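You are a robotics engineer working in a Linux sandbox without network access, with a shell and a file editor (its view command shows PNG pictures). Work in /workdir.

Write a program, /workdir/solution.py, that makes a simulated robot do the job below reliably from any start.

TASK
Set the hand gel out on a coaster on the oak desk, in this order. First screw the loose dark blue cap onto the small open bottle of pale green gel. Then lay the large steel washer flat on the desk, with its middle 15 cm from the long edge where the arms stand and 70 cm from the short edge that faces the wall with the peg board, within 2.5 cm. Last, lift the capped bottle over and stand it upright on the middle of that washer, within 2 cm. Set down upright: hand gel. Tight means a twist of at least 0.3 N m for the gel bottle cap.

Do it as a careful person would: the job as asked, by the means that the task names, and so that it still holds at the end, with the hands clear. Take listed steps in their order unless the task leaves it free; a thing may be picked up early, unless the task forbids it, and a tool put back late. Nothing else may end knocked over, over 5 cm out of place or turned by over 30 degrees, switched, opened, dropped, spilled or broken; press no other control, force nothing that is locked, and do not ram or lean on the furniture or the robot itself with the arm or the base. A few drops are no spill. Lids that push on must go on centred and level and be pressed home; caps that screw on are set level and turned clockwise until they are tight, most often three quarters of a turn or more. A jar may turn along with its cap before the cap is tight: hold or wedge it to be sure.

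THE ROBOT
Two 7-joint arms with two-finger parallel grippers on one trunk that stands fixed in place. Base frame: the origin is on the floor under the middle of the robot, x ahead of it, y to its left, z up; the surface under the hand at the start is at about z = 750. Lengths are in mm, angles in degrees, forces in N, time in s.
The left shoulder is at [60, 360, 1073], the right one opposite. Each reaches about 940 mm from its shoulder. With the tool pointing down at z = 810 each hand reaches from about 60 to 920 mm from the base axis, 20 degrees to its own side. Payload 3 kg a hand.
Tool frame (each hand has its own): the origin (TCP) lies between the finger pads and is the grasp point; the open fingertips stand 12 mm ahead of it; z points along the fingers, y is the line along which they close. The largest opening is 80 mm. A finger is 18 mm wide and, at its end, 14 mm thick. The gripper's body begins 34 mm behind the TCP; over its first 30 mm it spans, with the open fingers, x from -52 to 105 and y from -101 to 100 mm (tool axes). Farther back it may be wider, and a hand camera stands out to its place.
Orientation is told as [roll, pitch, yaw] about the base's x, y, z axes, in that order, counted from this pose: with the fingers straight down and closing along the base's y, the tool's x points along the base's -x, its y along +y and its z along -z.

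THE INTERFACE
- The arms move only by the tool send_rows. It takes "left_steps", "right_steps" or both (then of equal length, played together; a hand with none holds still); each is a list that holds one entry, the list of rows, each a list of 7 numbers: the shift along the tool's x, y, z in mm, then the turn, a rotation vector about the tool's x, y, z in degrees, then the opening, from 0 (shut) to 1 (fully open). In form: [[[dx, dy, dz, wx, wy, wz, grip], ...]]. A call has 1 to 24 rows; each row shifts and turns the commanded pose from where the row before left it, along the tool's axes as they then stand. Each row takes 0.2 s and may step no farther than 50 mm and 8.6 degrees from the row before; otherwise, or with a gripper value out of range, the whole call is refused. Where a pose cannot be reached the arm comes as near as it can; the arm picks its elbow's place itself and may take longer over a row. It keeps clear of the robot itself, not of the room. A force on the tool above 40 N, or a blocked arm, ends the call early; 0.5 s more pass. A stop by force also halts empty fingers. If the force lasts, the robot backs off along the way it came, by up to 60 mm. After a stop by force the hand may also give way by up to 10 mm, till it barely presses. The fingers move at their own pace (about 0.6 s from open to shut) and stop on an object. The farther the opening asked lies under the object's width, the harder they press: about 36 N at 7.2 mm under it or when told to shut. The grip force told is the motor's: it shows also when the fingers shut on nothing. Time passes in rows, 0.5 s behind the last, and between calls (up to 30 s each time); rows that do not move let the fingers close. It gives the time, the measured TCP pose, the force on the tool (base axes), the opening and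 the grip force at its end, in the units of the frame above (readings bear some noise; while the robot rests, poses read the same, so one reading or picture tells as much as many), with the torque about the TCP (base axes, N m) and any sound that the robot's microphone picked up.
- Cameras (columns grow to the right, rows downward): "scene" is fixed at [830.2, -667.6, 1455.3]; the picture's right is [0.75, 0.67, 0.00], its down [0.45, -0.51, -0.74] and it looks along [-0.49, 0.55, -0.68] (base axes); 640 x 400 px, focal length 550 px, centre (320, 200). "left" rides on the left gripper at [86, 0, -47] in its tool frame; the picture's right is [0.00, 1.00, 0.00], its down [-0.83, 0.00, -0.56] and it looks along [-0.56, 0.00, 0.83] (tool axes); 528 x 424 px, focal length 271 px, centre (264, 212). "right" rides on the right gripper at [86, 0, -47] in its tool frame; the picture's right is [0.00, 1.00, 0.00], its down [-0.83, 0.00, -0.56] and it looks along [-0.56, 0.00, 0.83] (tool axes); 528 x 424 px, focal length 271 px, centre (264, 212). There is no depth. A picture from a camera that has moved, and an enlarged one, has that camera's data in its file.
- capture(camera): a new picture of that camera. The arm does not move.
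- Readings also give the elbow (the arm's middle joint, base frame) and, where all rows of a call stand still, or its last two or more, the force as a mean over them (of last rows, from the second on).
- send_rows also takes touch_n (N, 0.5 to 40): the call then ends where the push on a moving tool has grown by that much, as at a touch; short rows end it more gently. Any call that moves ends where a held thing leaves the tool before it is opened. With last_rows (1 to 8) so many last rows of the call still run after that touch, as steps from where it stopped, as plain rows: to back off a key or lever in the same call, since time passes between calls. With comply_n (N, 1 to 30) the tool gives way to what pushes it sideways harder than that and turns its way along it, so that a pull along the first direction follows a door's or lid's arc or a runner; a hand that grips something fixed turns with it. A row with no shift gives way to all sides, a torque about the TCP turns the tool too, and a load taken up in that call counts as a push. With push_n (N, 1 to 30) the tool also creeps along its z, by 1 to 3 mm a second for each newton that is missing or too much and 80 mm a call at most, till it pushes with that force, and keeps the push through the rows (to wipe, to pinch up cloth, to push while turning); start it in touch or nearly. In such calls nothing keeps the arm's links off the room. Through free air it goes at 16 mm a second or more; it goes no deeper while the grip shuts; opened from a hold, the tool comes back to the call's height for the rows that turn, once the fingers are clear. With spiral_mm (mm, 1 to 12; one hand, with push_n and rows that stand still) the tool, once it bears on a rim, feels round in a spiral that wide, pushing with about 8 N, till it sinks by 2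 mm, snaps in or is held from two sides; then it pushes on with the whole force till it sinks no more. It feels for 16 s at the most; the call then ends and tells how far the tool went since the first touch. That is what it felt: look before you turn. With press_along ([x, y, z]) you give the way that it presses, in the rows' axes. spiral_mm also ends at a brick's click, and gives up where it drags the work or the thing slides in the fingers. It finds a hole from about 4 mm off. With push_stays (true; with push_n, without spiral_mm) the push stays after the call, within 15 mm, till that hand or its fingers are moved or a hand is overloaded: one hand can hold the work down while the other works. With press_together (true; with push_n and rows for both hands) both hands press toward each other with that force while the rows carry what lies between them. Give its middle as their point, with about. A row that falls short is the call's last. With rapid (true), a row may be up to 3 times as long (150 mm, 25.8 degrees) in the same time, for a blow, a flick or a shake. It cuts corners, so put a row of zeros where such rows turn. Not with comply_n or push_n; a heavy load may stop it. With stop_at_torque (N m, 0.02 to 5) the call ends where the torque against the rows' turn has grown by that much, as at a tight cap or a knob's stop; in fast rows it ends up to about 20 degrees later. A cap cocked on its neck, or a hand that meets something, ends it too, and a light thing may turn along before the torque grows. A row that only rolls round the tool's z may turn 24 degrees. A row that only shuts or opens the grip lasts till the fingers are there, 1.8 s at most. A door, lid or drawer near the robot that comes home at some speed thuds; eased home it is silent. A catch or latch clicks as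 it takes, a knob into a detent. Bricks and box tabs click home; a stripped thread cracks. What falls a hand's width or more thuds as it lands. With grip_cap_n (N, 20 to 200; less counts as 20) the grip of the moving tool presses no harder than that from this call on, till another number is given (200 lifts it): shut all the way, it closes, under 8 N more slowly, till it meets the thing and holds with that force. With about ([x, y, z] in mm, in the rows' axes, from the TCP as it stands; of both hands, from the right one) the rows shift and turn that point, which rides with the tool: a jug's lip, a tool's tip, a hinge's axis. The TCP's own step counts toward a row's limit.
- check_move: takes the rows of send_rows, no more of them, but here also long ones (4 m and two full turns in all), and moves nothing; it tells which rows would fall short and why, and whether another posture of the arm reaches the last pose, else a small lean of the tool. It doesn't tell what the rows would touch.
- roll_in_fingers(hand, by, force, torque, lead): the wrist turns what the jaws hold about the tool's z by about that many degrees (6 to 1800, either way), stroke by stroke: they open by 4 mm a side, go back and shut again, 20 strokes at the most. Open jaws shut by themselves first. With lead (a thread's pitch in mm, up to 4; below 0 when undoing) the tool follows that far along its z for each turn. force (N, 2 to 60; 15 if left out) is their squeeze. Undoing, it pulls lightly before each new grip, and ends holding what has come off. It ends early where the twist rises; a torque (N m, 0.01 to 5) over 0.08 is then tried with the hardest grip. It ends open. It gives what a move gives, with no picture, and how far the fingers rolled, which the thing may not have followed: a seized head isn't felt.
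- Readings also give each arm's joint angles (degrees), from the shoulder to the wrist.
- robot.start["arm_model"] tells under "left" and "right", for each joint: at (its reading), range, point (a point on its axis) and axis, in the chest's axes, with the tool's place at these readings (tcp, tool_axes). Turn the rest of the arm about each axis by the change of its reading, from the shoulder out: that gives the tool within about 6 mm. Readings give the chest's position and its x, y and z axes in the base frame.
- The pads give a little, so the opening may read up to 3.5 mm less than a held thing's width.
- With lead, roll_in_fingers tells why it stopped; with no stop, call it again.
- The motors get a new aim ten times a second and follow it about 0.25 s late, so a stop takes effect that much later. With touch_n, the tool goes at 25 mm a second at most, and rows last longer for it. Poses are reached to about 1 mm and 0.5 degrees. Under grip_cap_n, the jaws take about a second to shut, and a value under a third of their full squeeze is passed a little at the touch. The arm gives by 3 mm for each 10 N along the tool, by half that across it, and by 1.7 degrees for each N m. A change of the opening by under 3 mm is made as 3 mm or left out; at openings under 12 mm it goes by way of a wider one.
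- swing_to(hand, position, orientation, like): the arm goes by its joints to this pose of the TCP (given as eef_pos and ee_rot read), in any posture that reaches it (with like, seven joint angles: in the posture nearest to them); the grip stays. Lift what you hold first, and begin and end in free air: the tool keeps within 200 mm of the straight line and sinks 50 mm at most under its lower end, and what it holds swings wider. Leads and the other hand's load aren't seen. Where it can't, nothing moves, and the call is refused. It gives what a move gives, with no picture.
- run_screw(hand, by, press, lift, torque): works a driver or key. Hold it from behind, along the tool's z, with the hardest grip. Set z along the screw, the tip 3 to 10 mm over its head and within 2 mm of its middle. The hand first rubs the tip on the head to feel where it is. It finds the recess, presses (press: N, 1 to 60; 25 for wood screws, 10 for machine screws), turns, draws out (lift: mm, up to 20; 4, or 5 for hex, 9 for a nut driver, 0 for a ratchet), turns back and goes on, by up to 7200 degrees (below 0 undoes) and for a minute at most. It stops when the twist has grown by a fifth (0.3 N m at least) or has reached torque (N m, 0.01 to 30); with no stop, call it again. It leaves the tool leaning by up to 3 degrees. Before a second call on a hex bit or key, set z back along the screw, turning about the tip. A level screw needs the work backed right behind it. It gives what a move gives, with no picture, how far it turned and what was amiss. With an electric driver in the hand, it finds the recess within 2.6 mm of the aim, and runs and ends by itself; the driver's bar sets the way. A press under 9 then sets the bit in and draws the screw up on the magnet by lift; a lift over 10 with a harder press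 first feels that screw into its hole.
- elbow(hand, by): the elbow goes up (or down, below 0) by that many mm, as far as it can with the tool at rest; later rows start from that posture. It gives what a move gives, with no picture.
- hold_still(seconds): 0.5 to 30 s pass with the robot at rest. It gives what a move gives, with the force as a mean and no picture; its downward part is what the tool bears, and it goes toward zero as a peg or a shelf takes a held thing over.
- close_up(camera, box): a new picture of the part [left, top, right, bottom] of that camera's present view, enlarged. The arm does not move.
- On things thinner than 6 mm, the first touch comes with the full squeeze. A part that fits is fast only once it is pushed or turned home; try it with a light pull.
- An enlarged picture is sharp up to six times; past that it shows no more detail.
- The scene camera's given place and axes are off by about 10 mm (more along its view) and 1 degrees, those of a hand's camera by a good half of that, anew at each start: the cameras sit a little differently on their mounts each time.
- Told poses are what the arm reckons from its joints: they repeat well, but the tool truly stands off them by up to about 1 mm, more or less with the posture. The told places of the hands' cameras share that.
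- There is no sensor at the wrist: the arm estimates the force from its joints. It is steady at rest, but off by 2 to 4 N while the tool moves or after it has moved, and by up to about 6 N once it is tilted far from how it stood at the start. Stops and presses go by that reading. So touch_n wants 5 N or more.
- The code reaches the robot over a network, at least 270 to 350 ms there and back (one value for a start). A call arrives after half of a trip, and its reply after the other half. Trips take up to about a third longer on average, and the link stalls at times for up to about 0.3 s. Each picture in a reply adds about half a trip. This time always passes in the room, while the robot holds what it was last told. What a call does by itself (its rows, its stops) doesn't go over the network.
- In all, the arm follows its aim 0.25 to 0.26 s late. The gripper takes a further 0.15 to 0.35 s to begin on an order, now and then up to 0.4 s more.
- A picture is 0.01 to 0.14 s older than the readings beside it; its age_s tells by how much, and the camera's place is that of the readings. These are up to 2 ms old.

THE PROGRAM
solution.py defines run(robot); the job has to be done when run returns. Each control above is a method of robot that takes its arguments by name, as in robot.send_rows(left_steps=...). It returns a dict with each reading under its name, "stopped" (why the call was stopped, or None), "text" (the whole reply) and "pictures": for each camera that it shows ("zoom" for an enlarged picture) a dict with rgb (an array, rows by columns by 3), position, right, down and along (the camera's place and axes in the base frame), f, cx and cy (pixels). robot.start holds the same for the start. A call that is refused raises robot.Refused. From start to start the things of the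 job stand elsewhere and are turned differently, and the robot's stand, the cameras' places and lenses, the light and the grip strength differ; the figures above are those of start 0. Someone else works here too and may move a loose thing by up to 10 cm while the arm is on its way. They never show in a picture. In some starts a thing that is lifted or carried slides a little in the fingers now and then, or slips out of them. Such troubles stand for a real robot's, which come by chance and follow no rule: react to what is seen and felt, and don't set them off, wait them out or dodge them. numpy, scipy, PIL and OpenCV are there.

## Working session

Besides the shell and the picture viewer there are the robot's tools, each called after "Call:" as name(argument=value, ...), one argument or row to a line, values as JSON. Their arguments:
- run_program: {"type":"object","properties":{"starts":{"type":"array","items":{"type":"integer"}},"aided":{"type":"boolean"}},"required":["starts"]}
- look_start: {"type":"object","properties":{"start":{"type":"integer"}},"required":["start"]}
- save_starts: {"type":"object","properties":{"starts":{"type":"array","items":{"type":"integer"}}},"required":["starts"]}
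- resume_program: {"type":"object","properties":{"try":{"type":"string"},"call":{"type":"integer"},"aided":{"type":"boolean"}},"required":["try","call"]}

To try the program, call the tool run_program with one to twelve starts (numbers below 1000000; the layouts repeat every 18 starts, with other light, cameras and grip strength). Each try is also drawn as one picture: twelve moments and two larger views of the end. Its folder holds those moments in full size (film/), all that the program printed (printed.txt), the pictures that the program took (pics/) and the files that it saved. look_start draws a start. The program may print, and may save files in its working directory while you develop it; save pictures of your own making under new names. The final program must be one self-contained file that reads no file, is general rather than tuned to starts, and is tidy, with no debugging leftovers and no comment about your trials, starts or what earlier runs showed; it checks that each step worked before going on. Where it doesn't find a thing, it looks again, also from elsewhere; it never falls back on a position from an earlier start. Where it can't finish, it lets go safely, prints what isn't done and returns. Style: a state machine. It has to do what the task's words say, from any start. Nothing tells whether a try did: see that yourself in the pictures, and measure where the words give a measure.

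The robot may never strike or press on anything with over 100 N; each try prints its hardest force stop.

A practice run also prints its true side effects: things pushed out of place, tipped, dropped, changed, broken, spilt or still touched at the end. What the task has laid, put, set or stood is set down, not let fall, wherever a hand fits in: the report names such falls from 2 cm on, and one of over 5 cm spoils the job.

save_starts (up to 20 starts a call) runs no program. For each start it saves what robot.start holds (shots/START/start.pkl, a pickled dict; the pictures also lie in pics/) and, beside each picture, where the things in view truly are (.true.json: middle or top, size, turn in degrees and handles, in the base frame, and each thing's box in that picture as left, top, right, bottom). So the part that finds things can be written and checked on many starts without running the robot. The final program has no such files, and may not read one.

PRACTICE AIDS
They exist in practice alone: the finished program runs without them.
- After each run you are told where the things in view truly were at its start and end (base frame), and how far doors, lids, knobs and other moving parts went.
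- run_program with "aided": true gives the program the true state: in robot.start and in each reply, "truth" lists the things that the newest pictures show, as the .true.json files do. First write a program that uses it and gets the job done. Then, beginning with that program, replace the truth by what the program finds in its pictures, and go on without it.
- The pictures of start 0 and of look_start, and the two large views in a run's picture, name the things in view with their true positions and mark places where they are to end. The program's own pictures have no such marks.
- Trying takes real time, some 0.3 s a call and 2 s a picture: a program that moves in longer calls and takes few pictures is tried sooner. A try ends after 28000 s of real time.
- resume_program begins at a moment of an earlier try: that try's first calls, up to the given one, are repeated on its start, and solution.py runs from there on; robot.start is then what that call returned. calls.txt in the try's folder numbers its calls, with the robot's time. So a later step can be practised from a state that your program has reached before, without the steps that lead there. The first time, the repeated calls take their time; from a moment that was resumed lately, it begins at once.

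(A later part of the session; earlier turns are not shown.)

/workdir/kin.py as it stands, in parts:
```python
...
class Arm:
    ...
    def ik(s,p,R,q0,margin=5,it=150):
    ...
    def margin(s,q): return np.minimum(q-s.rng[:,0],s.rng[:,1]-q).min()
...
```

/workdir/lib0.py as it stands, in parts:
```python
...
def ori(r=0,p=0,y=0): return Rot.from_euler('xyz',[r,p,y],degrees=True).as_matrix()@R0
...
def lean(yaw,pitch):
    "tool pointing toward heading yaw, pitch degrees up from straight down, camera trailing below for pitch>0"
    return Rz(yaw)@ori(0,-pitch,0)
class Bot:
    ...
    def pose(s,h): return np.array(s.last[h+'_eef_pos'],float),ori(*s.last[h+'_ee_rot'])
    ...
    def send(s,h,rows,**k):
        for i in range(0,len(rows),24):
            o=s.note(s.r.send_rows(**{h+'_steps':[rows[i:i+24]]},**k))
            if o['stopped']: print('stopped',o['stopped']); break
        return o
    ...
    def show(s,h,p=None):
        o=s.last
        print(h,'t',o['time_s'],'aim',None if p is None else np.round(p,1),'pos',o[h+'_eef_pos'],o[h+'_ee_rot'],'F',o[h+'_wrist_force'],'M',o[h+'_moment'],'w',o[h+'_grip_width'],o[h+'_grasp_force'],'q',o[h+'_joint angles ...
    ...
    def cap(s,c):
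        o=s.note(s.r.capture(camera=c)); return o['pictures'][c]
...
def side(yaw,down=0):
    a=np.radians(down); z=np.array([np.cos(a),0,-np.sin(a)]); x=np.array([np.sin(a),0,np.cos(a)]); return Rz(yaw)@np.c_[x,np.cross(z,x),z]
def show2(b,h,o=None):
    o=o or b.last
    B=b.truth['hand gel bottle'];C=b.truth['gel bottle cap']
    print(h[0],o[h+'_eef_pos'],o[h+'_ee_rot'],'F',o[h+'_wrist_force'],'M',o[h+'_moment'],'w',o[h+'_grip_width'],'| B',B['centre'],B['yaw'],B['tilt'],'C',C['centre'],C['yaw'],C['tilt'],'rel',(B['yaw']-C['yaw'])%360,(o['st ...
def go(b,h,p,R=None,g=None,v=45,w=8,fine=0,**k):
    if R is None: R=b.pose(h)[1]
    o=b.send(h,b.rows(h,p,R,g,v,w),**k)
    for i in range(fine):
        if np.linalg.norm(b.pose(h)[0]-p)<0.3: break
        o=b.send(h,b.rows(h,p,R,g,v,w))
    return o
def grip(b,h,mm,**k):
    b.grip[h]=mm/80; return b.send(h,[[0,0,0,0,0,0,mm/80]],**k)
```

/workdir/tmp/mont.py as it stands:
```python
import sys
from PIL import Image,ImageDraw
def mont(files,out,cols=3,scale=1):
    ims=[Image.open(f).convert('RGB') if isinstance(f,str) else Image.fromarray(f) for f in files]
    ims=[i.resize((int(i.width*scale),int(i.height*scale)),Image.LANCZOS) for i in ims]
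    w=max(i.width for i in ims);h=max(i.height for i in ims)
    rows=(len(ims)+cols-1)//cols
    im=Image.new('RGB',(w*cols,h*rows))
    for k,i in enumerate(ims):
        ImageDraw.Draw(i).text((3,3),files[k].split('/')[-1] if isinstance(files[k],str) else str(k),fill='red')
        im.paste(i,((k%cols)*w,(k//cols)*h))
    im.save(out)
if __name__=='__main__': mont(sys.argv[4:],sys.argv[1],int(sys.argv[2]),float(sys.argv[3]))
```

Call:
run_program(
  starts=[15],
  aided=true,
)

```text
start 15: the program ran to its end; ended at 134 s after 84 calls; force stops 0; side effects: gel bottle/cap is still touched; picture: runs/007_start15/film.png
truly, at the start (base frame, mm): hand gel bottle middle [563.0, -287.0, 794.0], turned 86.0 degrees; large steel washer middle [820.0, -133.0, 752.0], turned 146.0 degrees; oak desk top top [475.0, 150.0, 750.0], turned -90.0 degrees; rechargeable battery middle [637.0, 379.0, 778.0], turned 95.0 degrees; rechargeable battery middle [673.0, 379.0, 778.0], turned -16.0 degrees; test button middle [760.0, 385.0, 786.0], slid to -0.0 (shut 0.0, open 2.0); blue press top middle [500.0, -150.0, 774.0], turned to 0.0 degrees (shut 0.0, open 20.0); rechargeable battery middle [637.0, 415.0, 778.0], turned 58.0 degrees; rechargeable battery middle [673.0, 415.0, 778.0], turned -53.0 degrees; video adapter middle [752.0, -486.0, 759.0], turned 0.0 degrees; battery tester lid middle [811.0, 385.0, 806.0], turned to -0.0 degrees (shut 0.0, open 125.0); gel bottle cap middle [500.0, -150.0, 760.0], turned -90.0 degrees; battery rack middle [655.0, 415.0, 761.0], turned -90.0 degrees; battery tester middle [792.0, 385.0, 779.0], turned -90.0 degrees; monitor lead plug middle [752.0, -541.0, 758.0], turned 0.0 degrees; front thumb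 screw middle [739.0, -560.0, 758.0], turned to 0.0 degrees (shut 0.0, open 720.0)
truly, at the end (base frame, mm): hand gel bottle middle [564.0, -289.0, 812.0], turned 88.0 degrees; large steel washer middle [820.0, -133.0, 752.0], turned 146.0 degrees; oak desk top top [475.0, 150.0, 750.0], turned -90.0 degrees; blue press top middle [565.0, -289.0, 871.0], turned to 0.0 degrees (shut 0.0, open 20.0); gel bottle cap middle [565.0, -289.0, 857.0], turned -90.0 degrees; small usb plug middle [828.0, -233.0, 753.0], turned -58.0 degrees; video adapter middle [752.0, -486.0, 759.0], turned 0.0 degrees; audio lead middle [846.0, -353.0, 759.0]; adapter lead middle [867.0, -370.0, 769.0]; monitor lead plug middle [752.0, -541.0, 758.0], turned 0.0 degrees; rechargeable battery middle [637.0, 415.0, 778.0], turned 58.0 degrees; rechargeable battery middle [637.0, 379.0, 778.0], turned 95.0 degrees; power lead middle [832.0, -456.0, 754.0]; rechargeable battery middle [637.0, 451.0, 778.0], turned 21.0 degrees; front thumb screw middle [739.0, -560.0, 758.0], turned to 0.0 degrees (shut 0.0, open 720.0); usb lead middle [842.0, -466.0, 752.0]
truly, parts that move: test button slides from 0 (shut) to 2 (open) mm: -0 at the start, -0 to -0 on the way, -0 at the end; blue press top turns from 0 (shut) to 20 (open) degrees: 0 at the start, 0 to 0 on the way, 0 at the end; battery tester lid turns from 0 (shut) to 125 (open) degrees: -0 at the start, -0 to -0 on the way, -0 at the end; front thumb screw turns from 0 (shut) to 720 (open) degrees: 0 at the start, 0 to 0 on the way, 0 at the end
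 the tool got
r [562.2, -291.6, 847.8] [0.1, -0.3, -0.4] F [0.4, 0.8, 1.3] M [-0.23, 0.13, 0.09] w 22.6 | B [562.0, -291.0, 795.0] 87.0 0 C [562.0, -292.0, 840.0] -90.0 0 rel 177.0 stopped in row 12 (right hand): the force on the tool changed by as much as was asked; the
r [562.4, -291.5, 847.7] [0.1, -0.3, -0.4] F [-0.6, 0.5, 5.9] M [-0.28, 0.22, 0.08] w 22.6 | B [562.0, -291.0, 794.0] 87.0 0 C [562.0, -291.0, 840.0] -91.0 0 rel 178.0 
r [562.4, -291.2, 865.6] [0.0, 0.2, 0.1] F [-0.2, 0.5, -1.4] M [-0.21, -0.08, 0.12] w 22.6 | B [562.0, -292.0, 812.0] 88.0 1 C [562.0, -292.0, 858.0] -90.0 1 rel 178.0 
offset (3.5, 0)
r [564.6, -292.7, 860.4] [0.0, 0.1, 0.1] F [0.3, 2.5, -1.0] M [-0.4, 0.07, -0.03] w 22.6 | B [564.0, -293.0, 807.0] 88.0 1 C [564.0, -293.0, 853.0] -90.0 1 rel 178.0 
stopped stopped in row 11 (right hand): the force on the tool changed by as much as was asked; the commanded pose now lies on the row's line, as far along as the tool got
r [566.0, -291.7, 847.8] [0.0, 0.1, 0.1] F [0.8, 1.4, 0.4] M [-0.12, 0.08, 0.09] w 22.6 | B [566.0, -292.0, 795.0] 88.0 1 C [566.0, -292.0, 840.0] -90.0 1 rel 178.0 stopped in row 11 (right hand): the force on the tool changed by as much as was asked; the
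r [566.3, -291.7, 847.8] [0.0, 0.2, 0.1] F [-0.3, 1.3, 5.0] M [-0.14, 0.13, 0.1] w 22.6 | B [566.0, -292.0, 795.0] 88.0 1 C [566.0, -292.0, 840.0] -90.0 1 rel 178.0 
r [565.6, -291.6, 866.5] [0.1, -0.3, 0.1] F [-0.1, -0.7, -1.6] M [0.06, 0.04, 0.04] w 22.6 | B [565.0, -292.0, 813.0] 88.0 0 C [566.0, -292.0, 859.0] -90.0 0 rel 178.0 
offset (0, 3.5)
r [565.4, -288.2, 860.9] [0.1, -0.2, -0.3] F [0.6, 1.5, -0.6] M [-0.2, 0.26, 0.1] w 22.6 | B [565.0, -288.0, 808.0] 88.0 0 C [565.0, -288.0, 853.0] -90.0 0 rel 178.0 
stopped stopped in row 11 (right hand): the force on the tool changed by as much as was asked; the commanded pose now lies on the row's line, as far along as the tool got
r [564.8, -289.2, 847.8] [-0.1, 0.3, 0.2] F [0.3, 2.1, -0.1] M [-0.35, 0.39, 0.16] w 22.6 | B [564.0, -289.0, 795.0] 88.0 1 C [565.0, -289.0, 840.0] -90.0 1 rel 178.0 stopped in row 11 (right hand): the force on the tool changed by as much as was asked; the
r [565.1, -289.1, 847.7] [-0.1, 0.3, 0.2] F [-0.8, 1.7, 4.5] M [-0.32, 0.4, 0.15] w 22.6 | B [564.0, -289.0, 795.0] 88.0 1 C [565.0, -289.0, 840.0] -90.0 1 rel 178.0 
r [564.8, -289.0, 865.2] [0.0, 0.3, 0.2] F [1.0, 0.5, 0.0] M [-0.19, 0.3, -0.13] w 22.6 | B [564.0, -289.0, 812.0] 88.0 1 C [565.0, -289.0, 857.0] -90.0 1 rel 178.0
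```

```bash
cd /workdir; cat runs/007_start15/printed.txt | cut -c1-190 | head -24;  python3 tmp/mont.py tmp/m.png 4 0.9 $(ls runs/007_start15/pics/*zoom.png) $(ls runs/007_start15/pics/*right.png | tail -2)
```

```text
r [565.8, -290.2, 900.4] [-0.1, 0.3, 100.0] F [0.5, 1.2, -0.5] M [-0.15, 0.16, 0.04] w 79.9 | B [563.0, -287.0, 794.0] 86.0 0 C [500.0, -150.0, 760.0] -90.0 0 rel 176.0 
r [566.1, -289.3, 809.8] [0.1, -0.2, 99.9] F [0.2, 1.5, -0.3] M [-0.3, 0.1, -0.2] w 79.9 | B [563.0, -287.0, 794.0] 86.0 0 C [500.0, -150.0, 760.0] -90.0 0 rel 176.0 
r [565.9, -289.5, 809.7] [-0.4, -0.3, 99.9] F [-0.5, 1.3, -1.2] M [-0.32, 0.06, -0.21] w 25.2 | B [566.0, -287.0, 795.0] 88.0 0 C [500.0, -150.0, 760.0] -90.0 0 rel 178.0 
r [565.9, -289.4, 809.7] [-0.4, -0.3, 99.9] F [-0.6, 1.3, -1.1] M [-0.33, 0.04, -0.22] w 59.9 | B [566.0, -287.0, 794.0] 88.0 0 C [500.0, -150.0, 760.0] -90.0 0 rel 178.0 
r [566.2, -290.3, 810.7] [0.0, -0.2, 9.8] F [1.7, 1.5, 0.2] M [-0.24, 0.42, 0.07] w 59.9 | B [566.0, -287.0, 794.0] 88.0 0 C [500.0, -150.0, 760.0] -90.0 0 rel 178.0 
r [566.4, -290.8, 810.5] [0.0, -0.2, 9.8] F [1.4, 1.4, 0.0] M [-0.3, 0.39, 0.08] w 32.6 | B [567.0, -291.0, 795.0] 88.0 1 C [500.0, -150.0, 760.0] -90.0 0 rel 178.0 
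r [566.4, -290.8, 810.5] [0.0, -0.2, 9.8] F [1.5, 1.5, 0.0] M [-0.3, 0.39, 0.09] w 60.3 | B [567.0, -290.0, 794.0] 88.0 0 C [500.0, -150.0, 760.0] -90.0 0 rel 178.0 
r [565.3, -289.5, 809.7] [0.0, 0.0, 100.0] F [1.5, 1.0, -0.3] M [-0.03, 0.5, 0.02] w 60.3 | B [567.0, -290.0, 794.0] 88.0 0 C [500.0, -150.0, 760.0] -90.0 0 rel 178.0 
r [565.3, -289.6, 809.8] [0.0, 0.0, 100.0] F [1.5, 0.8, -0.3] M [-0.05, 0.47, 0.03] w 25.2 | B [566.0, -290.0, 795.0] 88.0 1 C [500.0, -150.0, 760.0] -90.0 0 rel 178.0 
r [565.3, -289.6, 809.8] [0.0, 0.0, 100.0] F [1.3, 0.8, -0.4] M [-0.06, 0.48, 0.04] w 59.9 | B [566.0, -290.0, 794.0] 88.0 0 C [500.0, -150.0, 760.0] -90.0 0 rel 178.0 
r [500.0, -150.1, 767.7] [-0.1, -0.4, 0.0] F [0.5, 0.4, 0.5] M [0.02, 0.05, 0.0] w 22.6 | B [566.0, -290.0, 794.0] 88.0 0 C [500.0, -150.0, 760.0] -90.0 0 rel 178.0 
offset (0, 0)
r [566.3, -290.6, 861.3] [-0.4, -0.1, 0.2] F [1.5, 2.1, 0.1] M [-0.23, 0.33, 0.0] w 22.6 | B [566.0, -290.0, 794.0] 88.0 0 C [566.0, -291.0, 853.0] -90.0 0 rel 178.0 
stopped stopped in row 12 (right hand): the force on the tool changed by as much as was asked; the commanded pose now lies on the row's line, as far along as the tool got
r [566.1, -289.9, 847.7] [0.1, 0.1, 0.2] F [0.3, 1.4, 0.8] M [-0.28, 0.12, 0.14] w 22.6 | B [566.0, -290.0, 795.0] 88.0 0 C [566.0, -290.0, 840.0] -90.0 0 rel 178.0 stopped in row 12 (right 
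r [566.3, -289.8, 847.7] [0.1, 0.1, 0.2] F [-0.6, 1.3, 4.9] M [-0.29, 0.18, 0.14] w 22.6 | B [566.0, -290.0, 795.0] 88.0 1 C [566.0, -290.0, 840.0] -90.0 1 rel 178.0 
r [566.4, -289.7, 864.9] [0.1, 0.1, -0.3] F [0.9, 0.7, -1.9] M [-0.13, 0.15, -0.09] w 22.6 | B [566.0, -290.0, 812.0] 88.0 1 C [566.0, -290.0, 857.0] -90.0 1 rel 178.0 
offset (1.5, 0)
r [567.6, -290.3, 860.9] [0.1, 0.1, -0.3] F [-0.5, -0.1, -1.4] M [0.01, 0.15, 0.14] w 22.6 | B [567.0, -290.0, 808.0] 88.0 1 C [568.0, -290.0, 853.0] -90.0 1 rel 178.0 
stopped stopped in row 11 (right hand): the force on the tool changed by as much as was asked; the commanded pose now lies on the row's line, as far along as the tool got
r [568.0, -290.1, 847.5] [0.1, 0.1, 0.2] F [0.6, 1.8, 0.8] M [-0.19, 0.05, 0.11] w 22.6 | B [567.0, -290.0, 795.0] 88.0 0 C [568.0, -290.0, 840.0] -90.0 1 rel 178.0 stopped in row 11 (right 
r [567.8, -290.0, 847.4] [0.1, -0.1, 0.2] F [-0.6, 0.9, 4.2] M [-0.12, -0.1, 0.05] w 22.6 | B [567.0, -290.0, 795.0] 88.0 0 C [568.0, -290.0, 840.0] -90.0 0 rel 178.0 
r [567.1, -290.5, 865.4] [0.1, -0.1, 0.2] F [1.6, 0.6, -1.5] M [0.03, 0.3, -0.2] w 22.6 | B [567.0, -290.0, 812.0] 88.0 0 C [567.0, -290.0, 858.0] -90.0 0 rel 178.0 
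offset (0, 1.5)
```

View /workdir/tmp/m.png

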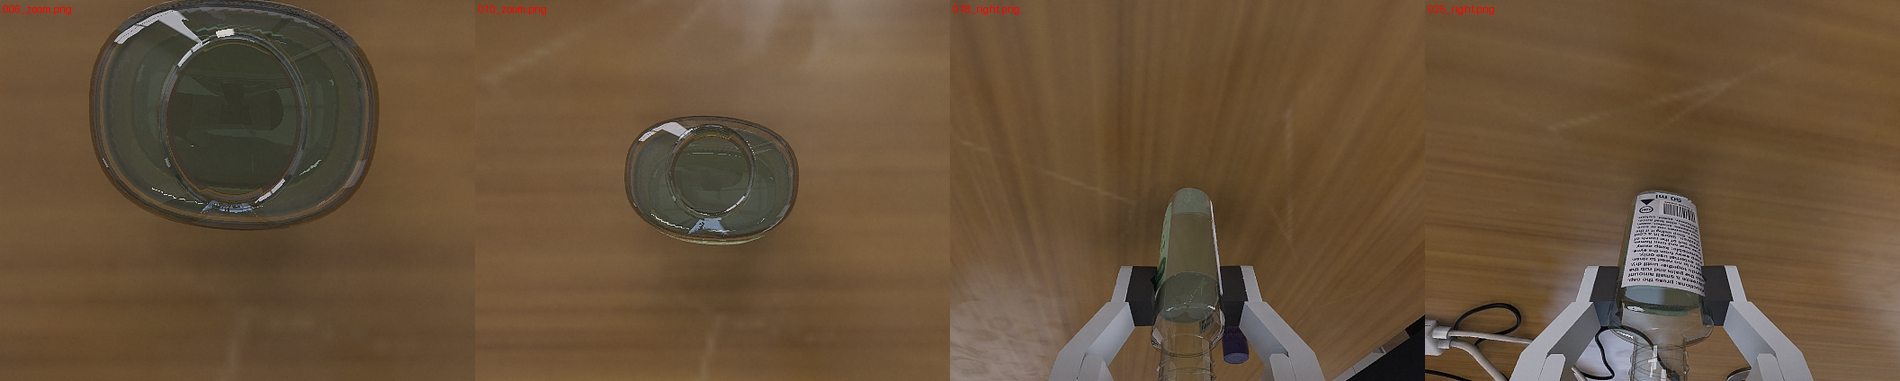

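```bash
cd /workdir; sed -n 24,36p runs/007_start15/calls.txt; cat > solution.py <<'E'
import sys,os
sys.path.insert(0,'/workdir')
from lib0 import *
def run(robot):
    b=Bot(robot); h='right'; b.grip[h]=0
    b.cap(h); show2(b,h)
    go(b,h,b.pose(h)[0]*[1,1,0]+[0,0,880],ori())
    for off in [(7,0),(0,5),(5,0),(0,4),(4,0),(0,3),(3,0),(0,2.3),(2.3,0),(0,1.6),(1.6,0)]:
        B=np.array(b.truth['hand gel bottle']['centre']); print('offset',off)
        go(b,h,[B[0]+off[0],B[1]+off[1],880],ori())
        go(b,h,[B[0]+off[0],B[1]+off[1],861],ori(),v=10,fine=2); show2(b,h)
        go(b,h,[B[0]+off[0],B[1]+off[1],843],ori(),v=1.5,touch_n=5); show2(b,h)
        b.send(h,[[0,0,0,0,0,0,0]]*5,push_n=5); show2(b,h)
        if b.pose(h)[0][2]<850: break
        go(b,h,b.pose(h)[0]+[0,0,20],ori(),v=5); show2(b,h)
E
```

```text
24 36.5 s send_rows
25 37.5 s send_rows
26 39.4 s send_rows
27 40.9 s send_rows
28 44.4 s send_rows
29 46.1 s send_rows
30 47.5 s send_rows
31 49.0 s send_rows
32 50.1 s send_rows
33 51.2 s send_rows
34 53.1 s send_rows
35 54.8 s send_rows
36 56.5 s send_rows
```

Call:
resume_program(
  try="runs/007_start15",
  call=35,
  aided=true,
)

```text
start 15: the program ran to its end; ended at 161 s after 71 calls; force stops 0; side effects: gel bottle/cap is still touched; picture: runs/008_start15/film.png
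truly, at the start (base frame, mm): hand gel bottle middle [563.0, -287.0, 794.0], turned 86.0 degrees; large steel washer middle [820.0, -133.0, 752.0], turned 146.0 degrees; oak desk top top [475.0, 150.0, 750.0], turned -90.0 degrees; rechargeable battery middle [637.0, 379.0, 778.0], turned 95.0 degrees; rechargeable battery middle [673.0, 379.0, 778.0], turned -16.0 degrees; test button middle [760.0, 385.0, 786.0], slid to -0.0 (shut 0.0, open 2.0); blue press top middle [500.0, -150.0, 774.0], turned to 0.0 degrees (shut 0.0, open 20.0); rechargeable battery middle [637.0, 415.0, 778.0], turned 58.0 degrees; rechargeable battery middle [673.0, 415.0, 778.0], turned -53.0 degrees; video adapter middle [752.0, -486.0, 759.0], turned 0.0 degrees; battery tester lid middle [811.0, 385.0, 806.0], turned to -0.0 degrees (shut 0.0, open 125.0); gel bottle cap middle [500.0, -150.0, 760.0], turned -90.0 degrees; battery rack middle [655.0, 415.0, 761.0], turned -90.0 degrees; battery tester middle [792.0, 385.0, 779.0], turned -90.0 degrees; monitor lead plug middle [752.0, -541.0, 758.0], turned 0.0 degrees; front thumb screw middle [739.0, -560.0, 758.0], turned to 0.0 degrees (shut 0.0, open 720.0)
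truly, at the end (base frame, mm): hand gel bottle middle [567.0, -290.0, 794.0], turned 88.0 degrees; large steel washer middle [820.0, -133.0, 752.0], turned 146.0 degrees; oak desk top top [475.0, 150.0, 750.0], turned -90.0 degrees; blue press top middle [568.0, -291.0, 880.0], turned to 0.0 degrees (shut 0.0, open 20.0); gel bottle cap middle [568.0, -291.0, 866.0], turned -90.0 degrees; small usb plug middle [828.0, -233.0, 753.0], turned -58.0 degrees; video adapter middle [752.0, -486.0, 759.0], turned 0.0 degrees; audio lead middle [846.0, -353.0, 759.0]; adapter lead middle [867.0, -370.0, 769.0]; monitor lead plug middle [752.0, -541.0, 758.0], turned 0.0 degrees; rechargeable battery middle [637.0, 415.0, 778.0], turned 58.0 degrees; rechargeable battery middle [637.0, 379.0, 778.0], turned 95.0 degrees; power lead middle [832.0, -456.0, 754.0]; rechargeable battery middle [637.0, 451.0, 778.0], turned 21.0 degrees; front thumb screw middle [739.0, -560.0, 758.0], turned to 0.0 degrees (shut 0.0, open 720.0); usb lead middle [842.0, -466.0, 752.0]
truly, parts that move: test button slides from 0 (shut) to 2 (open) mm: -0 at the start, -0 to -0 on the way, -0 at the end; blue press top turns from 0 (shut) to 20 (open) degrees: 0 at the start, 0 to 0 on the way, 0 at the end; battery tester lid turns from 0 (shut) to 125 (open) degrees: -0 at the start, -0 to -0 on the way, -0 at the end; front thumb screw turns from 0 (shut) to 720 (open) degrees: 0 at the start, 0 to 0 on the way, 0 at the end
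ol got
r [568.9, -290.1, 856.6] [-0.3, -0.2, -0.2] F [-0.1, 0.9, -0.6] M [-0.34, 0.19, 0.05] w 22.6 | B [567.0, -290.0, 794.0] 88.0 0 C [569.0, -290.0, 849.0] -90.0 0 rel 178.0 stopped in row 5 (right hand): the force on the tool changed by as much as was asked; the 
r [568.9, -290.1, 856.6] [-0.2, -0.3, -0.2] F [-0.2, 0.7, 3.3] M [-0.37, 0.13, 0.1] w 22.6 | B [567.0, -290.0, 794.0] 88.0 0 C [569.0, -290.0, 849.0] -90.0 0 rel 178.0 
r [569.0, -290.3, 874.7] [0.1, 0.4, 0.3] F [0.8, 1.5, -0.5] M [-0.1, 0.2, 0.06] w 22.6 | B [567.0, -290.0, 794.0] 88.0 0 C [569.0, -290.0, 867.0] -90.0 1 rel 178.0 
offset (0, 1.6)
r [567.9, -288.4, 860.7] [-0.3, -0.2, 0.1] F [0.1, 1.9, 0.5] M [-0.24, 0.04, 0.21] w 22.6 | B [567.0, -290.0, 794.0] 88.0 0 C [568.0, -289.0, 853.0] -90.0 0 rel 178.0 
stopped stopped in row 7 (right hand): the force on the tool changed by as much as was asked; the commanded pose now lies on the row's line, as far along as the tool got
r [567.7, -288.5, 856.7] [-0.2, -0.2, 0.1] F [0.2, 2.5, 0.7] M [-0.32, 0.15, -0.04] w 22.6 | B [567.0, -290.0, 794.0] 88.0 0 C [568.0, -289.0, 849.0] -90.0 0 rel 178.0 stopped in row 7 (right hand): the force on the tool changed by as much as was asked; the 
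r [568.2, -288.4, 856.5] [-0.3, -0.2, 0.1] F [-0.7, 2.0, 4.9] M [-0.27, 0.08, -0.07] w 22.6 | B [567.0, -290.0, 794.0] 88.0 0 C [568.0, -289.0, 849.0] -90.0 0 rel 178.0 
r [567.1, -288.3, 874.1] [0.2, -0.1, 0.1] F [0.2, -0.2, -1.4] M [0.0, 0.17, -0.2] w 22.6 | B [567.0, -290.0, 794.0] 88.0 0 C [567.0, -289.0, 866.0] -90.0 0 rel 178.0 
offset (1.6, 0)
r [568.7, -290.0, 860.8] [0.2, -0.1, 0.2] F [0.4, 1.1, 0.5] M [-0.08, 0.06, -0.01] w 22.6 | B [567.0, -290.0, 794.0] 88.0 0 C [569.0, -290.0, 853.0] -90.0 0 rel 178.0 
stopped stopped in row 5 (right hand): the force on the tool changed by as much as was asked; the commanded pose now lies on the row's line, as far along as the tool got
r [568.7, -290.3, 856.5] [0.2, 0.0, 0.1] F [0.4, 1.7, -0.1] M [-0.25, 0.18, 0.08] w 22.6 | B [567.0, -290.0, 794.0] 88.0 0 C [569.0, -291.0, 849.0] -90.0 0 rel 178.0 stopped in row 5 (right hand): the force on the tool changed by as much as was asked; the 
r [569.2, -290.3, 856.4] [0.2, -0.1, 0.1] F [-0.5, 1.7, 3.7] M [-0.15, 0.17, 0.04] w 22.6 | B [567.0, -290.0, 794.0] 88.0 0 C [569.0, -290.0, 849.0] -90.0 0 rel 178.0 
r [568.3, -290.4, 874.1] [-0.3, -0.2, 0.1] F [0.6, 0.4, -1.2] M [0.11, 0.16, -0.02] w 22.6 | B [567.0, -290.0, 794.0] 88.0 0 C [568.0, -291.0, 866.0] -90.0 0 rel 178.0
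```

```bash
cd /workdir; cat $(ls -d runs/* | tail -1)/printed.txt | grep -v ^stopped | cut -c1-185
```

```text
r [499.6, -150.5, 880.2] [-0.2, -0.1, 0.0] F [0.1, 0.4, 0.1] M [-0.15, 0.12, 0.11] w 22.6 | B [566.0, -290.0, 794.0] 88.0 0 C [500.0, -150.0, 872.0] -90.0 0 rel 178.0 
offset (7, 0)
r [573.2, -289.6, 860.7] [0.0, 0.0, 0.2] F [-0.3, 1.3, -0.2] M [-0.12, 0.2, -0.04] w 22.6 | B [566.0, -290.0, 794.0] 88.0 0 C [573.0, -290.0, 853.0] -90.0 0 rel 178.0 
r [573.4, -289.5, 856.6] [0.0, 0.0, 0.2] F [0.4, 1.7, 1.7] M [-0.25, 0.25, 0.03] w 22.6 | B [566.0, -290.0, 794.0] 88.0 0 C [573.0, -290.0, 849.0] -90.0 0 rel 178.0 stopped in row 5 (ri
r [573.4, -290.0, 856.4] [0.0, -0.1, 0.2] F [0.2, 2.4, 5.0] M [-0.13, 0.18, -0.13] w 22.6 | B [566.0, -290.0, 795.0] 88.0 0 C [573.0, -290.0, 849.0] -90.0 0 rel 178.0 
r [572.7, -290.2, 875.3] [0.0, 0.0, 0.2] F [0.4, 0.8, -0.9] M [-0.24, 0.24, -0.01] w 22.6 | B [566.0, -290.0, 794.0] 88.0 0 C [573.0, -290.0, 867.0] -90.0 0 rel 178.0 
offset (0, 5)
r [565.7, -285.2, 860.6] [0.0, 0.0, 0.1] F [-0.2, 1.4, 0.1] M [-0.37, 0.06, -0.08] w 22.6 | B [566.0, -290.0, 794.0] 88.0 0 C [566.0, -285.0, 853.0] -90.0 0 rel 178.0 
r [566.2, -285.3, 856.7] [0.0, 0.0, 0.1] F [0.0, 1.7, 0.7] M [-0.26, 0.07, 0.0] w 22.6 | B [566.0, -290.0, 795.0] 88.0 0 C [566.0, -285.0, 849.0] -90.0 0 rel 178.0 stopped in row 6 (rig
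r [566.5, -285.3, 856.6] [-0.1, -0.1, 0.1] F [-0.6, 1.5, 6.8] M [-0.21, 0.03, 0.05] w 22.6 | B [567.0, -290.0, 794.0] 88.0 0 C [566.0, -285.0, 849.0] -90.0 0 rel 178.0 
r [565.0, -285.0, 873.9] [-0.2, 0.5, -0.4] F [0.1, 1.1, -0.6] M [-0.24, -0.04, 0.05] w 22.6 | B [566.0, -290.0, 794.0] 88.0 0 C [565.0, -285.0, 866.0] -90.0 1 rel 178.0 
offset (5, 0)
r [571.6, -289.9, 861.2] [0.3, -0.1, 0.1] F [1.3, 1.1, 1.2] M [-0.11, 0.13, -0.06] w 22.6 | B [566.0, -290.0, 794.0] 88.0 0 C [571.0, -290.0, 853.0] -90.0 0 rel 178.0 
r [571.9, -290.0, 856.7] [0.3, 0.0, 0.1] F [1.5, 2.5, 0.5] M [-0.24, 0.19, 0.1] w 22.6 | B [566.0, -290.0, 794.0] 88.0 0 C [572.0, -290.0, 849.0] -90.0 0 rel 178.0 stopped in row 7 (rig
r [572.0, -290.1, 856.6] [0.3, -0.1, 0.1] F [0.7, 1.6, 5.1] M [-0.26, 0.2, 0.05] w 22.6 | B [566.0, -290.0, 794.0] 88.0 0 C [572.0, -290.0, 849.0] -90.0 0 rel 178.0 
r [570.9, -290.1, 874.4] [-0.4, 0.3, -0.4] F [0.8, 0.8, -0.5] M [-0.31, 0.22, -0.22] w 22.6 | B [566.0, -290.0, 794.0] 88.0 0 C [571.0, -290.0, 867.0] -90.0 1 rel 178.0 
offset (0, 4)
r [566.2, -286.1, 861.0] [0.3, -0.1, 0.1] F [-1.6, 2.2, 0.6] M [-0.18, -0.11, 0.18] w 22.6 | B [566.0, -290.0, 794.0] 88.0 0 C [566.0, -286.0, 853.0] -90.0 0 rel 178.0 
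r [566.5, -286.2, 856.9] [0.3, -0.1, 0.1] F [-0.7, 0.2, -0.2] M [-0.07, 0.0, 0.0] w 22.6 | B [566.0, -290.0, 795.0] 88.0 0 C [566.0, -286.0, 849.0] -90.0 0 rel 178.0 stopped in row 7 (r
r [566.6, -286.3, 856.8] [0.1, 0.0, 0.1] F [0.5, 0.8, 3.9] M [-0.29, 0.17, 0.08] w 22.6 | B [566.0, -290.0, 794.0] 88.0 0 C [567.0, -286.0, 849.0] -90.0 0 rel 178.0 
r [566.4, -286.5, 874.6] [0.1, 0.2, 0.1] F [1.4, 0.7, -0.4] M [-0.13, 0.35, -0.01] w 22.6 | B [566.0, -290.0, 794.0] 88.0 0 C [566.0, -286.0, 867.0] -90.0 1 rel 178.0 
offset (4, 0)
r [570.6, -290.2, 861.5] [-0.3, 0.3, 0.2] F [1.2, 0.9, -0.2] M [-0.11, 0.15, -0.03] w 22.6 | B [566.0, -290.0, 794.0] 88.0 0 C [570.0, -290.0, 853.0] -90.0 1 rel 178.0 
r [570.6, -290.2, 856.7] [0.2, 0.4, 0.2] F [0.9, 0.3, 0.6] M [-0.11, 0.13, -0.06] w 22.6 | B [566.0, -290.0, 794.0] 88.0 0 C [570.0, -290.0, 849.0] -90.0 1 rel 178.0 stopped in row 5 (r
r [571.0, -290.1, 856.5] [0.2, 0.3, 0.2] F [0.5, 0.4, 7.0] M [-0.07, 0.22, 0.02] w 22.6 | B [567.0, -290.0, 794.0] 88.0 0 C [571.0, -290.0, 849.0] -90.0 1 rel 178.0 
r [569.8, -290.0, 873.7] [-0.1, -0.3, 0.2] F [1.3, 0.3, -0.2] M [-0.11, 0.45, 0.04] w 22.6 | B [566.0, -290.0, 794.0] 88.0 0 C [570.0, -290.0, 866.0] -90.0 0 rel 178.0 
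offset (0, 3)
r [566.2, -287.1, 861.1] [0.4, -0.1, 0.2] F [0.9, 1.1, -0.1] M [-0.26, 0.38, -0.03] w 22.6 | B [566.0, -290.0, 794.0] 88.0 0 C [566.0, -287.0, 853.0] -90.0 0 rel 178.0 
r [566.4, -287.5, 856.8] [0.4, -0.1, 0.2] F [1.9, 0.9, 1.6] M [-0.26, 0.37, 0.06] w 22.6 | B [567.0, -290.0, 795.0] 88.0 0 C [566.0, -287.0, 849.0] -90.0 0 rel 178.0 stopped in row 6 (r
r [566.4, -287.6, 856.6] [0.3, -0.2, 0.2] F [1.1, 1.1, 6.6] M [-0.36, 0.2, 0.09] w 22.6 | B [567.0, -290.0, 794.0] 88.0 0 C [567.0, -287.0, 849.0] -90.0 0 rel 178.0 
r [566.2, -287.1, 874.6] [-0.3, 0.2, -0.3] F [-0.1, 2.3, -0.3] M [-0.33, 0.06, -0.24] w 22.6 | B [566.0, -290.0, 794.0] 88.0 0 C [566.0, -287.0, 867.0] -90.0 1 rel 178.0 
offset (3, 0)
r [568.9, -289.9, 861.2] [0.0, -0.5, 0.1] F [0.9, 1.5, 0.4] M [-0.16, 0.15, 0.09] w 22.6 | B [566.0, -290.0, 794.0] 88.0 0 C [569.0, -290.0, 853.0] -90.0 0 rel 178.0 
r [569.1, -289.7, 856.9] [-0.1, -0.2, 0.1] F [1.0, 0.8, -0.5] M [-0.08, 0.25, -0.1] w 22.6 | B [567.0, -290.0, 794.0] 88.0 0 C [569.0, -290.0, 849.0] -90.0 0 rel 178.0 stopped in row 7 
r [569.2, -289.6, 856.8] [-0.1, -0.3, 0.1] F [0.3, 1.1, 5.4] M [-0.13, 0.27, -0.1] w 22.6 | B [567.0, -290.0, 794.0] 88.0 0 C [569.0, -290.0, 849.0] -90.0 0 rel 178.0 
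r [569.0, -289.8, 873.8] [-0.3, 0.2, 0.1] F [0.1, 1.3, 0.4] M [-0.04, 0.23, 0.09] w 22.6 | B [567.0, -290.0, 794.0] 88.0 0 C [569.0, -290.0, 866.0] -90.0 1 rel 178.0 
offset (0, 2.3)
r [566.6, -287.3, 861.0] [-0.3, -0.2, 0.3] F [0.1, 1.5, -0.5] M [-0.07, 0.03, 0.01] w 22.6 | B [567.0, -290.0, 794.0] 88.0 0 C [567.0, -288.0, 853.0] -90.0 0 rel 178.0 
r [566.9, -288.1, 856.7] [-0.3, -0.2, 0.2] F [0.6, 2.2, -0.2] M [-0.17, 0.36, 0.13] w 22.6 | B [567.0, -290.0, 794.0] 88.0 0 C [567.0, -288.0, 849.0] -90.0 0 rel 178.0 stopped in row 5 
r [567.3, -288.2, 856.7] [-0.3, -0.3, 0.2] F [0.2, 2.3, 3.9] M [-0.26, 0.38, 0.16] w 22.6 | B [567.0, -290.0, 794.0] 88.0 0 C [567.0, -288.0, 849.0] -90.0 0 rel 178.0 
r [566.5, -288.0, 874.4] [0.1, 0.4, -0.2] F [0.4, 2.3, -1.3] M [-0.41, 0.25, 0.01] w 22.6 | B [567.0, -290.0, 794.0] 88.0 0 C [566.0, -288.0, 866.0] -90.0 1 rel 178.0 
offset (2.3, 0)
r [569.2, -290.2, 861.1] [-0.3, -0.2, -0.2] F [0.4, 1.9, 0.4] M [-0.2, 0.14, 0.13] w 22.6 | B [567.0, -290.0, 794.0] 88.0 0 C [569.0, -290.0, 853.0] -90.0 0 rel 178.0 
r [568.9, -290.1, 856.6] [-0.3, -0.2, -0.2] F [-0.1, 0.9, -0.6] M [-0.34, 0.19, 0.05] w 22.6 | B [567.0, -290.0, 794.0] 88.0 0 C [569.0, -290.0, 849.0] -90.0 0 rel 178.0 stopped in row 
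r [568.9, -290.1, 856.6] [-0.2, -0.3, -0.2] F [-0.2, 0.7, 3.3] M [-0.37, 0.13, 0.1] w 22.6 | B [567.0, -290.0, 794.0] 88.0 0 C [569.0, -290.0, 849.0] -90.0 0 rel 178.0 
r [569.0, -290.3, 874.7] [0.1, 0.4, 0.3] F [0.8, 1.5, -0.5] M [-0.1, 0.2, 0.06] w 22.6 | B [567.0, -290.0, 794.0] 88.0 0 C [569.0, -290.0, 867.0] -90.0 1 rel 178.0 
offset (0, 1.6)
r [567.9, -288.4, 860.7] [-0.3, -0.2, 0.1] F [0.1, 1.9, 0.5] M [-0.24, 0.04, 0.21] w 22.6 | B [567.0, -290.0, 794.0] 88.0 0 C [568.0, -289.0, 853.0] -90.0 0 rel 178.0 
r [567.7, -288.5, 856.7] [-0.2, -0.2, 0.1] F [0.2, 2.5, 0.7] M [-0.32, 0.15, -0.04] w 22.6 | B [567.0, -290.0, 794.0] 88.0 0 C [568.0, -289.0, 849.0] -90.0 0 rel 178.0 stopped in row 7 
r [568.2, -288.4, 856.5] [-0.3, -0.2, 0.1] F [-0.7, 2.0, 4.9] M [-0.27, 0.08, -0.07] w 22.6 | B [567.0, -290.0, 794.0] 88.0 0 C [568.0, -289.0, 849.0] -90.0 0 rel 178.0 
r [567.1, -288.3, 874.1] [0.2, -0.1, 0.1] F [0.2, -0.2, -1.4] M [0.0, 0.17, -0.2] w 22.6 | B [567.0, -290.0, 794.0] 88.0 0 C [567.0, -289.0, 866.0] -90.0 0 rel 178.0 
offset (1.6, 0)
r [568.7, -290.0, 860.8] [0.2, -0.1, 0.2] F [0.4, 1.1, 0.5] M [-0.08, 0.06, -0.01] w 22.6 | B [567.0, -290.0, 794.0] 88.0 0 C [569.0, -290.0, 853.0] -90.0 0 rel 178.0 
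r [568.7, -290.3, 856.5] [0.2, 0.0, 0.1] F [0.4, 1.7, -0.1] M [-0.25, 0.18, 0.08] w 22.6 | B [567.0, -290.0, 794.0] 88.0 0 C [569.0, -291.0, 849.0] -90.0 0 rel 178.0 stopped in row 5 (r
r [569.2, -290.3, 856.4] [0.2, -0.1, 0.1] F [-0.5, 1.7, 3.7] M [-0.15, 0.17, 0.04] w 22.6 | B [567.0, -290.0, 794.0] 88.0 0 C [569.0, -290.0, 849.0] -90.0 0 rel 178.0 
r [568.3, -290.4, 874.1] [-0.3, -0.2, 0.1] F [0.6, 0.4, -1.2] M [0.11, 0.16, -0.02] w 22.6 | B [567.0, -290.0, 794.0] 88.0 0 C [568.0, -291.0, 866.0] -90.0 0 rel 178.0 
```

```bash
cd /workdir; cat > tmp/t2.py <<'E'
import sys; sys.path.insert(0,'/workdir')
from kin import *
L=Arm('left');Rr=Arm('right')
def path(A,q,poses):
    worst=99;err=0
    for p,R in poses:
        q,e=A.ik(np.array(p,float),R,q,margin=1,it=40); worst=min(worst,A.margin(q)); err=max(err,e)
    return q,worst,err
for P in ([450,-200],[450,-50],[450,100],[520,-200],[520,-50],[520,100],[600,-200],[600,-50],[600,100],[680,-50]):
    x,y=P
    q,w,e=path(L,[5,-7,5,122,0,65,100],[([x,y+120,950],side(-90,d)) for d in range(90,7,-10)]+[([x,y+120,800],side(-90,8)),([x,y,800],side(-90,8))])
    q2,w2,e2=path(Rr,[13,2,5,123,0,55,-70],[([x,y,845],lean(90,d)) for d in range(0,51,10)]+[([x,y,845],lean(a,50)) for a in (100,110,120,100,80,60)])
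    print(P,'L',q.round(),round(w),round(e,1),' R',q2.round(),round(w2),round(e2,1))
E
python3 tmp/t2.py
cat > solution.py <<'E'
import sys,os
sys.path.insert(0,'/workdir')
from lib0 import *
def run(robot):
    b=Bot(robot)
    B=np.array(b.truth['hand gel bottle']['centre']); C=np.array(b.truth['gel bottle cap']['centre']); W=np.array(b.truth['large steel washer']['centre'])
    yb=b.truth['hand gel bottle']['yaw']
    h='right'
    go(b,'left',[450,400,1050],ori(0,0,90))
    ya=(yb+90)%180-90
    if ya<-45: ya+=180
    go(b,h,[B[0],B[1],900],ori(0,0,ya))
    go(b,h,[B[0],B[1],812],ori(0,0,ya),v=15,fine=1)
    grip(b,h,0,grip_cap_n=20); show2(b,h)
    go(b,h,[B[0],B[1],822],v=5)
    S=np.array([580,-50])
    go(b,h,[580,-200,822],v=15);go(b,h,[*S,822],ori(0,0,90),v=15,fine=1); show2(b,h)
    go(b,h,[*S,805],v=2,touch_n=5); show2(b,h)
    grip(b,h,60); show2(b,h)
    go(b,h,[*S,842],ori(0,0,90),v=15)
    go(b,h,[*S,836],ori(0,0,0),fine=2)
    grip(b,h,0); show2(b,h); b.cap(h)
    S=b.pose(h)[0][:2]
    grip(b,h,50); show2(b,h)
    go(b,h,[*S,900])
    go(b,h,[C[0],C[1],900],ori(0,0,0),g=0.6)
    go(b,h,[C[0],C[1],768],v=20,fine=2)
    grip(b,h,0,grip_cap_n=200); show2(b,h)
    go(b,h,[C[0],C[1],880])
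    go(b,h,[*S,880],ori(0,0,150))
    go(b,h,[*S,861],ori(0,0,150),v=10,fine=2); show2(b,h)
    go(b,h,[*S,843],v=1.5,touch_n=5); show2(b,h)
    if b.pose(h)[0][2]>850: return
    b.send(h,[[0,0,0,0,0,12,0]]*22,push_n=8); show2(b,h)
    grip(b,h,50); show2(b,h)
    go(b,h,[*S,930]); go(b,h,[S[0],S[1]-100,930],ori(0,0,0));  go(b,h,[S[0],S[1]-100,930],ori(0,0,90))
    go(b,h,[S[0],S[1]-100,930],lean(90,50)); b.show(h)
    B=np.array(b.truth['hand gel bottle']['centre']); yb=b.truth['hand gel bottle']['yaw']
    hy=(yb%180)-180
    Rh=side(hy,8)
    go(b,'left',[B[0],B[1]+130,950],ori(0,0,90));go(b,'left',[B[0],B[1]+130,950],Rh); b.show('left')
    P=np.array([B[0],B[1],800])
    go(b,'left',P-Rh[:,2]*70,Rh,v=25);go(b,'left',P,Rh,v=15,fine=1); b.show('left'); b.cap('left')
    grip(b,'left',0); show2(b,'left')
    Rt=lean(110,50); P=np.array([B[0],B[1],844])
    go(b,h,P-Rt[:,2]*60,Rt,v=25); go(b,h,P,Rt,v=15,fine=1); b.show(h)
    grip(b,h,0); show2(b,h); b.cap(h); b.cap('scene')
E
```

```text
[450, -200] L [ 45.  47.   0. 110. 130.  66.  18.] 1 33.9  R [ -11.    8.   26.  154.  120.   36. -160.] 20 0.0
[450, -50] L [  4.  43.  26. 127. 109.  61.   6.] 1 42.6  R [-33.  57.  64. 155.  10. -32. -70.] 1 87.2
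[450, 100] L [-10.  37.  19. 137.  93.  70.   7.] 15 0.0  R [  6.  47.  45. 136.  10. -32. -44.] 1 70.5
[520, -200] L [ 39.  52.   2.  98. 123.  63.  24.] 1 7.0  R [ -33.   20.   46.  142.  111.   25. -159.] 32 0.0
[520, -50] L [ 25.  44.   2. 117. 112.  73.  18.] 1 16.4  R [-37.  63.  68. 143.  23. -32. -87.] 1 8.6
[520, 100] L [ -3.  40.  11. 125.  92.  74.  14.] 12 0.0  R [ -4.  56.  55. 125.  21. -32. -65.] 1 5.8
[600, -200] L [ 32.  61.   6.  82. 112.  59.  32.] 1 0.1  R [ -43.   39.   58.  128.   93.   10. -151.] 43 0.0
[600, -50] L [ 21.  51.   3. 102. 106.  71.  26.] 3 0.0  R [ -34.   65.   70.  127.   41.  -23. -106.] 10 0.0
[600, 100] L [  2.  47.   5. 111.  91.  77.  23.] 15 0.0  R [ -6.  62.  58. 110.  37. -23. -88.] 10 0.0
[680, -50] L [17. 60.  5. 84. 98. 68. 35.] 8 0.0  R [ -22.   57.   58.  108.   65.   -6. -122.] 27 0.0
```

Call:
run_program(
  starts=[15],
  aided=true,
)

```text
start 15: the program ran to its end; ended at 57 s after 30 calls; force stops 0; side effects: gel bottle/cap is still touched; picture: runs/009_start15/film.png
truly, at the start (base frame, mm): hand gel bottle middle [563.0, -287.0, 794.0], turned 86.0 degrees; large steel washer middle [820.0, -133.0, 752.0], turned 146.0 degrees; oak desk top top [475.0, 150.0, 750.0], turned -90.0 degrees; rechargeable battery middle [637.0, 379.0, 778.0], turned 95.0 degrees; rechargeable battery middle [673.0, 379.0, 778.0], turned -16.0 degrees; test button middle [760.0, 385.0, 786.0], slid to -0.0 (shut 0.0, open 2.0); blue press top middle [500.0, -150.0, 774.0], turned to 0.0 degrees (shut 0.0, open 20.0); rechargeable battery middle [637.0, 415.0, 778.0], turned 58.0 degrees; rechargeable battery middle [673.0, 415.0, 778.0], turned -53.0 degrees; video adapter middle [752.0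, -486.0, 759.0], turned 0.0 degrees; battery tester lid middle [811.0, 385.0, 806.0], turned to -0.0 degrees (shut 0.0, open 125.0); gel bottle cap middle [500.0, -150.0, 760.0], turned -90.0 degrees; battery rack middle [655.0, 415.0, 761.0], turned -90.0 degrees; battery tester middle [792.0, 385.0, 779.0], turned -90.0 degrees; monitor lead plug middle [752.0, -541.0, 758.0], turned 0.0 degrees; front thumb screw middle [739.0, -560.0, 758.0], turned to 0.0 degrees (shut 0.0, open 720.0)
truly, at the end (base frame, mm): hand gel bottle middle [580.0, -49.0, 794.0], turned 90.0 degrees; large steel washer middle [820.0, -133.0, 752.0], turned 146.0 degrees; oak desk top top [475.0, 150.0, 750.0], turned -90.0 degrees; blue press top middle [581.0, -50.0, 863.0], turned to 0.0 degrees (shut 0.0, open 20.0); gel bottle cap middle [581.0, -50.0, 849.0], turned 60.0 degrees; small usb plug middle [828.0, -233.0, 753.0], turned -58.0 degrees; rechargeable battery middle [637.0, 415.0, 778.0], turned 58.0 degrees; rechargeable battery middle [637.0, 379.0, 778.0], turned 95.0 degrees; rechargeable battery middle [637.0, 451.0, 778.0], turned 21.0 degrees; rechargeable battery middle [673.0, 415.0, 778.0], turned -53.0 degrees; rechargeable battery middle [673.0, 379.0, 778.0], turned -16.0 degrees; battery rack middle [655.0, 415.0, 761.0], turned -90.0 degrees; rechargeable battery middle [673.0, 451.0, 778.0], turned -90.0 degrees; test button middle [760.0, 385.0, 786.0], slid to -0.0 (shut 0.0, open 2.0); audio lead middle [846.0, -353.0, 759.0]; battery tester lid middle [811.0, 385.0, 806.0], turned to -0.0 degrees (shut 0.0, open 125.0)
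truly, parts that move: test button slides from 0 (shut) to 2 (open) mm: -0 at the start, -0 to -0 on the way, -0 at the end; blue press top turns from 0 (shut) to 20 (open) degrees: 0 at the start, 0 to 0 on the way, 0 at the end; battery tester lid turns from 0 (shut) to 125 (open) degrees: -0 at the start, -0 to -0 on the way, -0 at the end; front thumb screw turns from 0 (shut) to 720 (open) degrees: 0 at the start, 0 to 0 on the way, 0 at the end
r [562.8, -287.2, 812.3] [-0.2, 0.0, 86.1] F [1.4, 1.0, -0.8] M [-0.24, 0.36, 0.09] w 24.1 | B [563.0, -287.0, 795.0] 86.0 0 C [500.0, -150.0, 760.0] -90.0 0 rel 176.0 
r [580.0, -49.9, 822.3] [0.2, -0.3, 89.9] F [0.4, 0.8, -1.4] M [0.0, 0.03, -0.09] w 24.1 | B [581.0, -50.0, 805.0] 90.0 0 C [500.0, -150.0, 760.0] -90.0 0 rel 180.0 
stopped stopped in row 8 (right hand): the force on the tool changed by as much as was asked; the commanded pose now lies on the row's line, as far along as the tool got
r [580.2, -49.6, 812.0] [0.2, -0.2, 89.9] F [0.2, 0.5, 0.0] M [-0.2, 0.18, 0.05] w 24.1 | B [581.0, -50.0, 795.0] 90.0 0 C [500.0, -150.0, 760.0] -90.0 0 rel 180.0 stopped in row 8 (right hand): the force on the tool changed by as much as was asked; the 
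r [580.2, -49.6, 812.0] [0.2, -0.2, 89.9] F [0.1, 0.4, 0.0] M [-0.19, 0.18, 0.05] w 60.3 | B [580.0, -49.0, 794.0] 90.0 0 C [500.0, -150.0, 760.0] -90.0 0 rel 180.0 
r [580.0, -50.2, 836.8] [0.0, -0.1, 0.0] F [2.7, 1.2, 0.4] M [-0.21, 0.52, 0.0] w 18.1 | B [580.0, -50.0, 795.0] 90.0 0 C [500.0, -150.0, 760.0] -90.0 0 rel 180.0 
r [580.0, -50.2, 836.8] [0.0, -0.2, 0.0] F [2.6, 1.0, 0.4] M [-0.23, 0.5, 0.0] w 50.0 | B [580.0, -49.0, 794.0] 90.0 0 C [500.0, -150.0, 760.0] -90.0 0 rel 180.0 
r [499.9, -150.4, 767.7] [0.4, -0.2, 0.1] F [0.2, 1.2, -1.2] M [-0.1, 0.15, 0.0] w 22.6 | B [580.0, -49.0, 794.0] 90.0 0 C [500.0, -150.0, 760.0] -90.0 0 rel 180.0 
r [580.1, -50.1, 861.1] [0.0, -0.3, 149.7] F [0.3, 0.2, -0.2] M [-0.1, 0.24, 0.08] w 22.6 | B [580.0, -49.0, 794.0] 90.0 0 C [581.0, -50.0, 853.0] 60.0 1 rel 30.0 
stopped stopped in row 5 (right hand): the force on the tool changed by as much as was asked; the commanded pose now lies on the row's line, as far along as the tool got
r [580.2, -50.3, 856.2] [0.0, -0.2, 149.8] F [-0.8, 0.9, -0.1] M [-0.13, -0.2, 0.09] w 22.6 | B [580.0, -49.0, 794.0] 90.0 0 C [581.0, -50.0, 849.0] 60.0 1 rel 30.0 stopped in row 5 (right hand): the force on the tool changed by as much as was asked; the
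```

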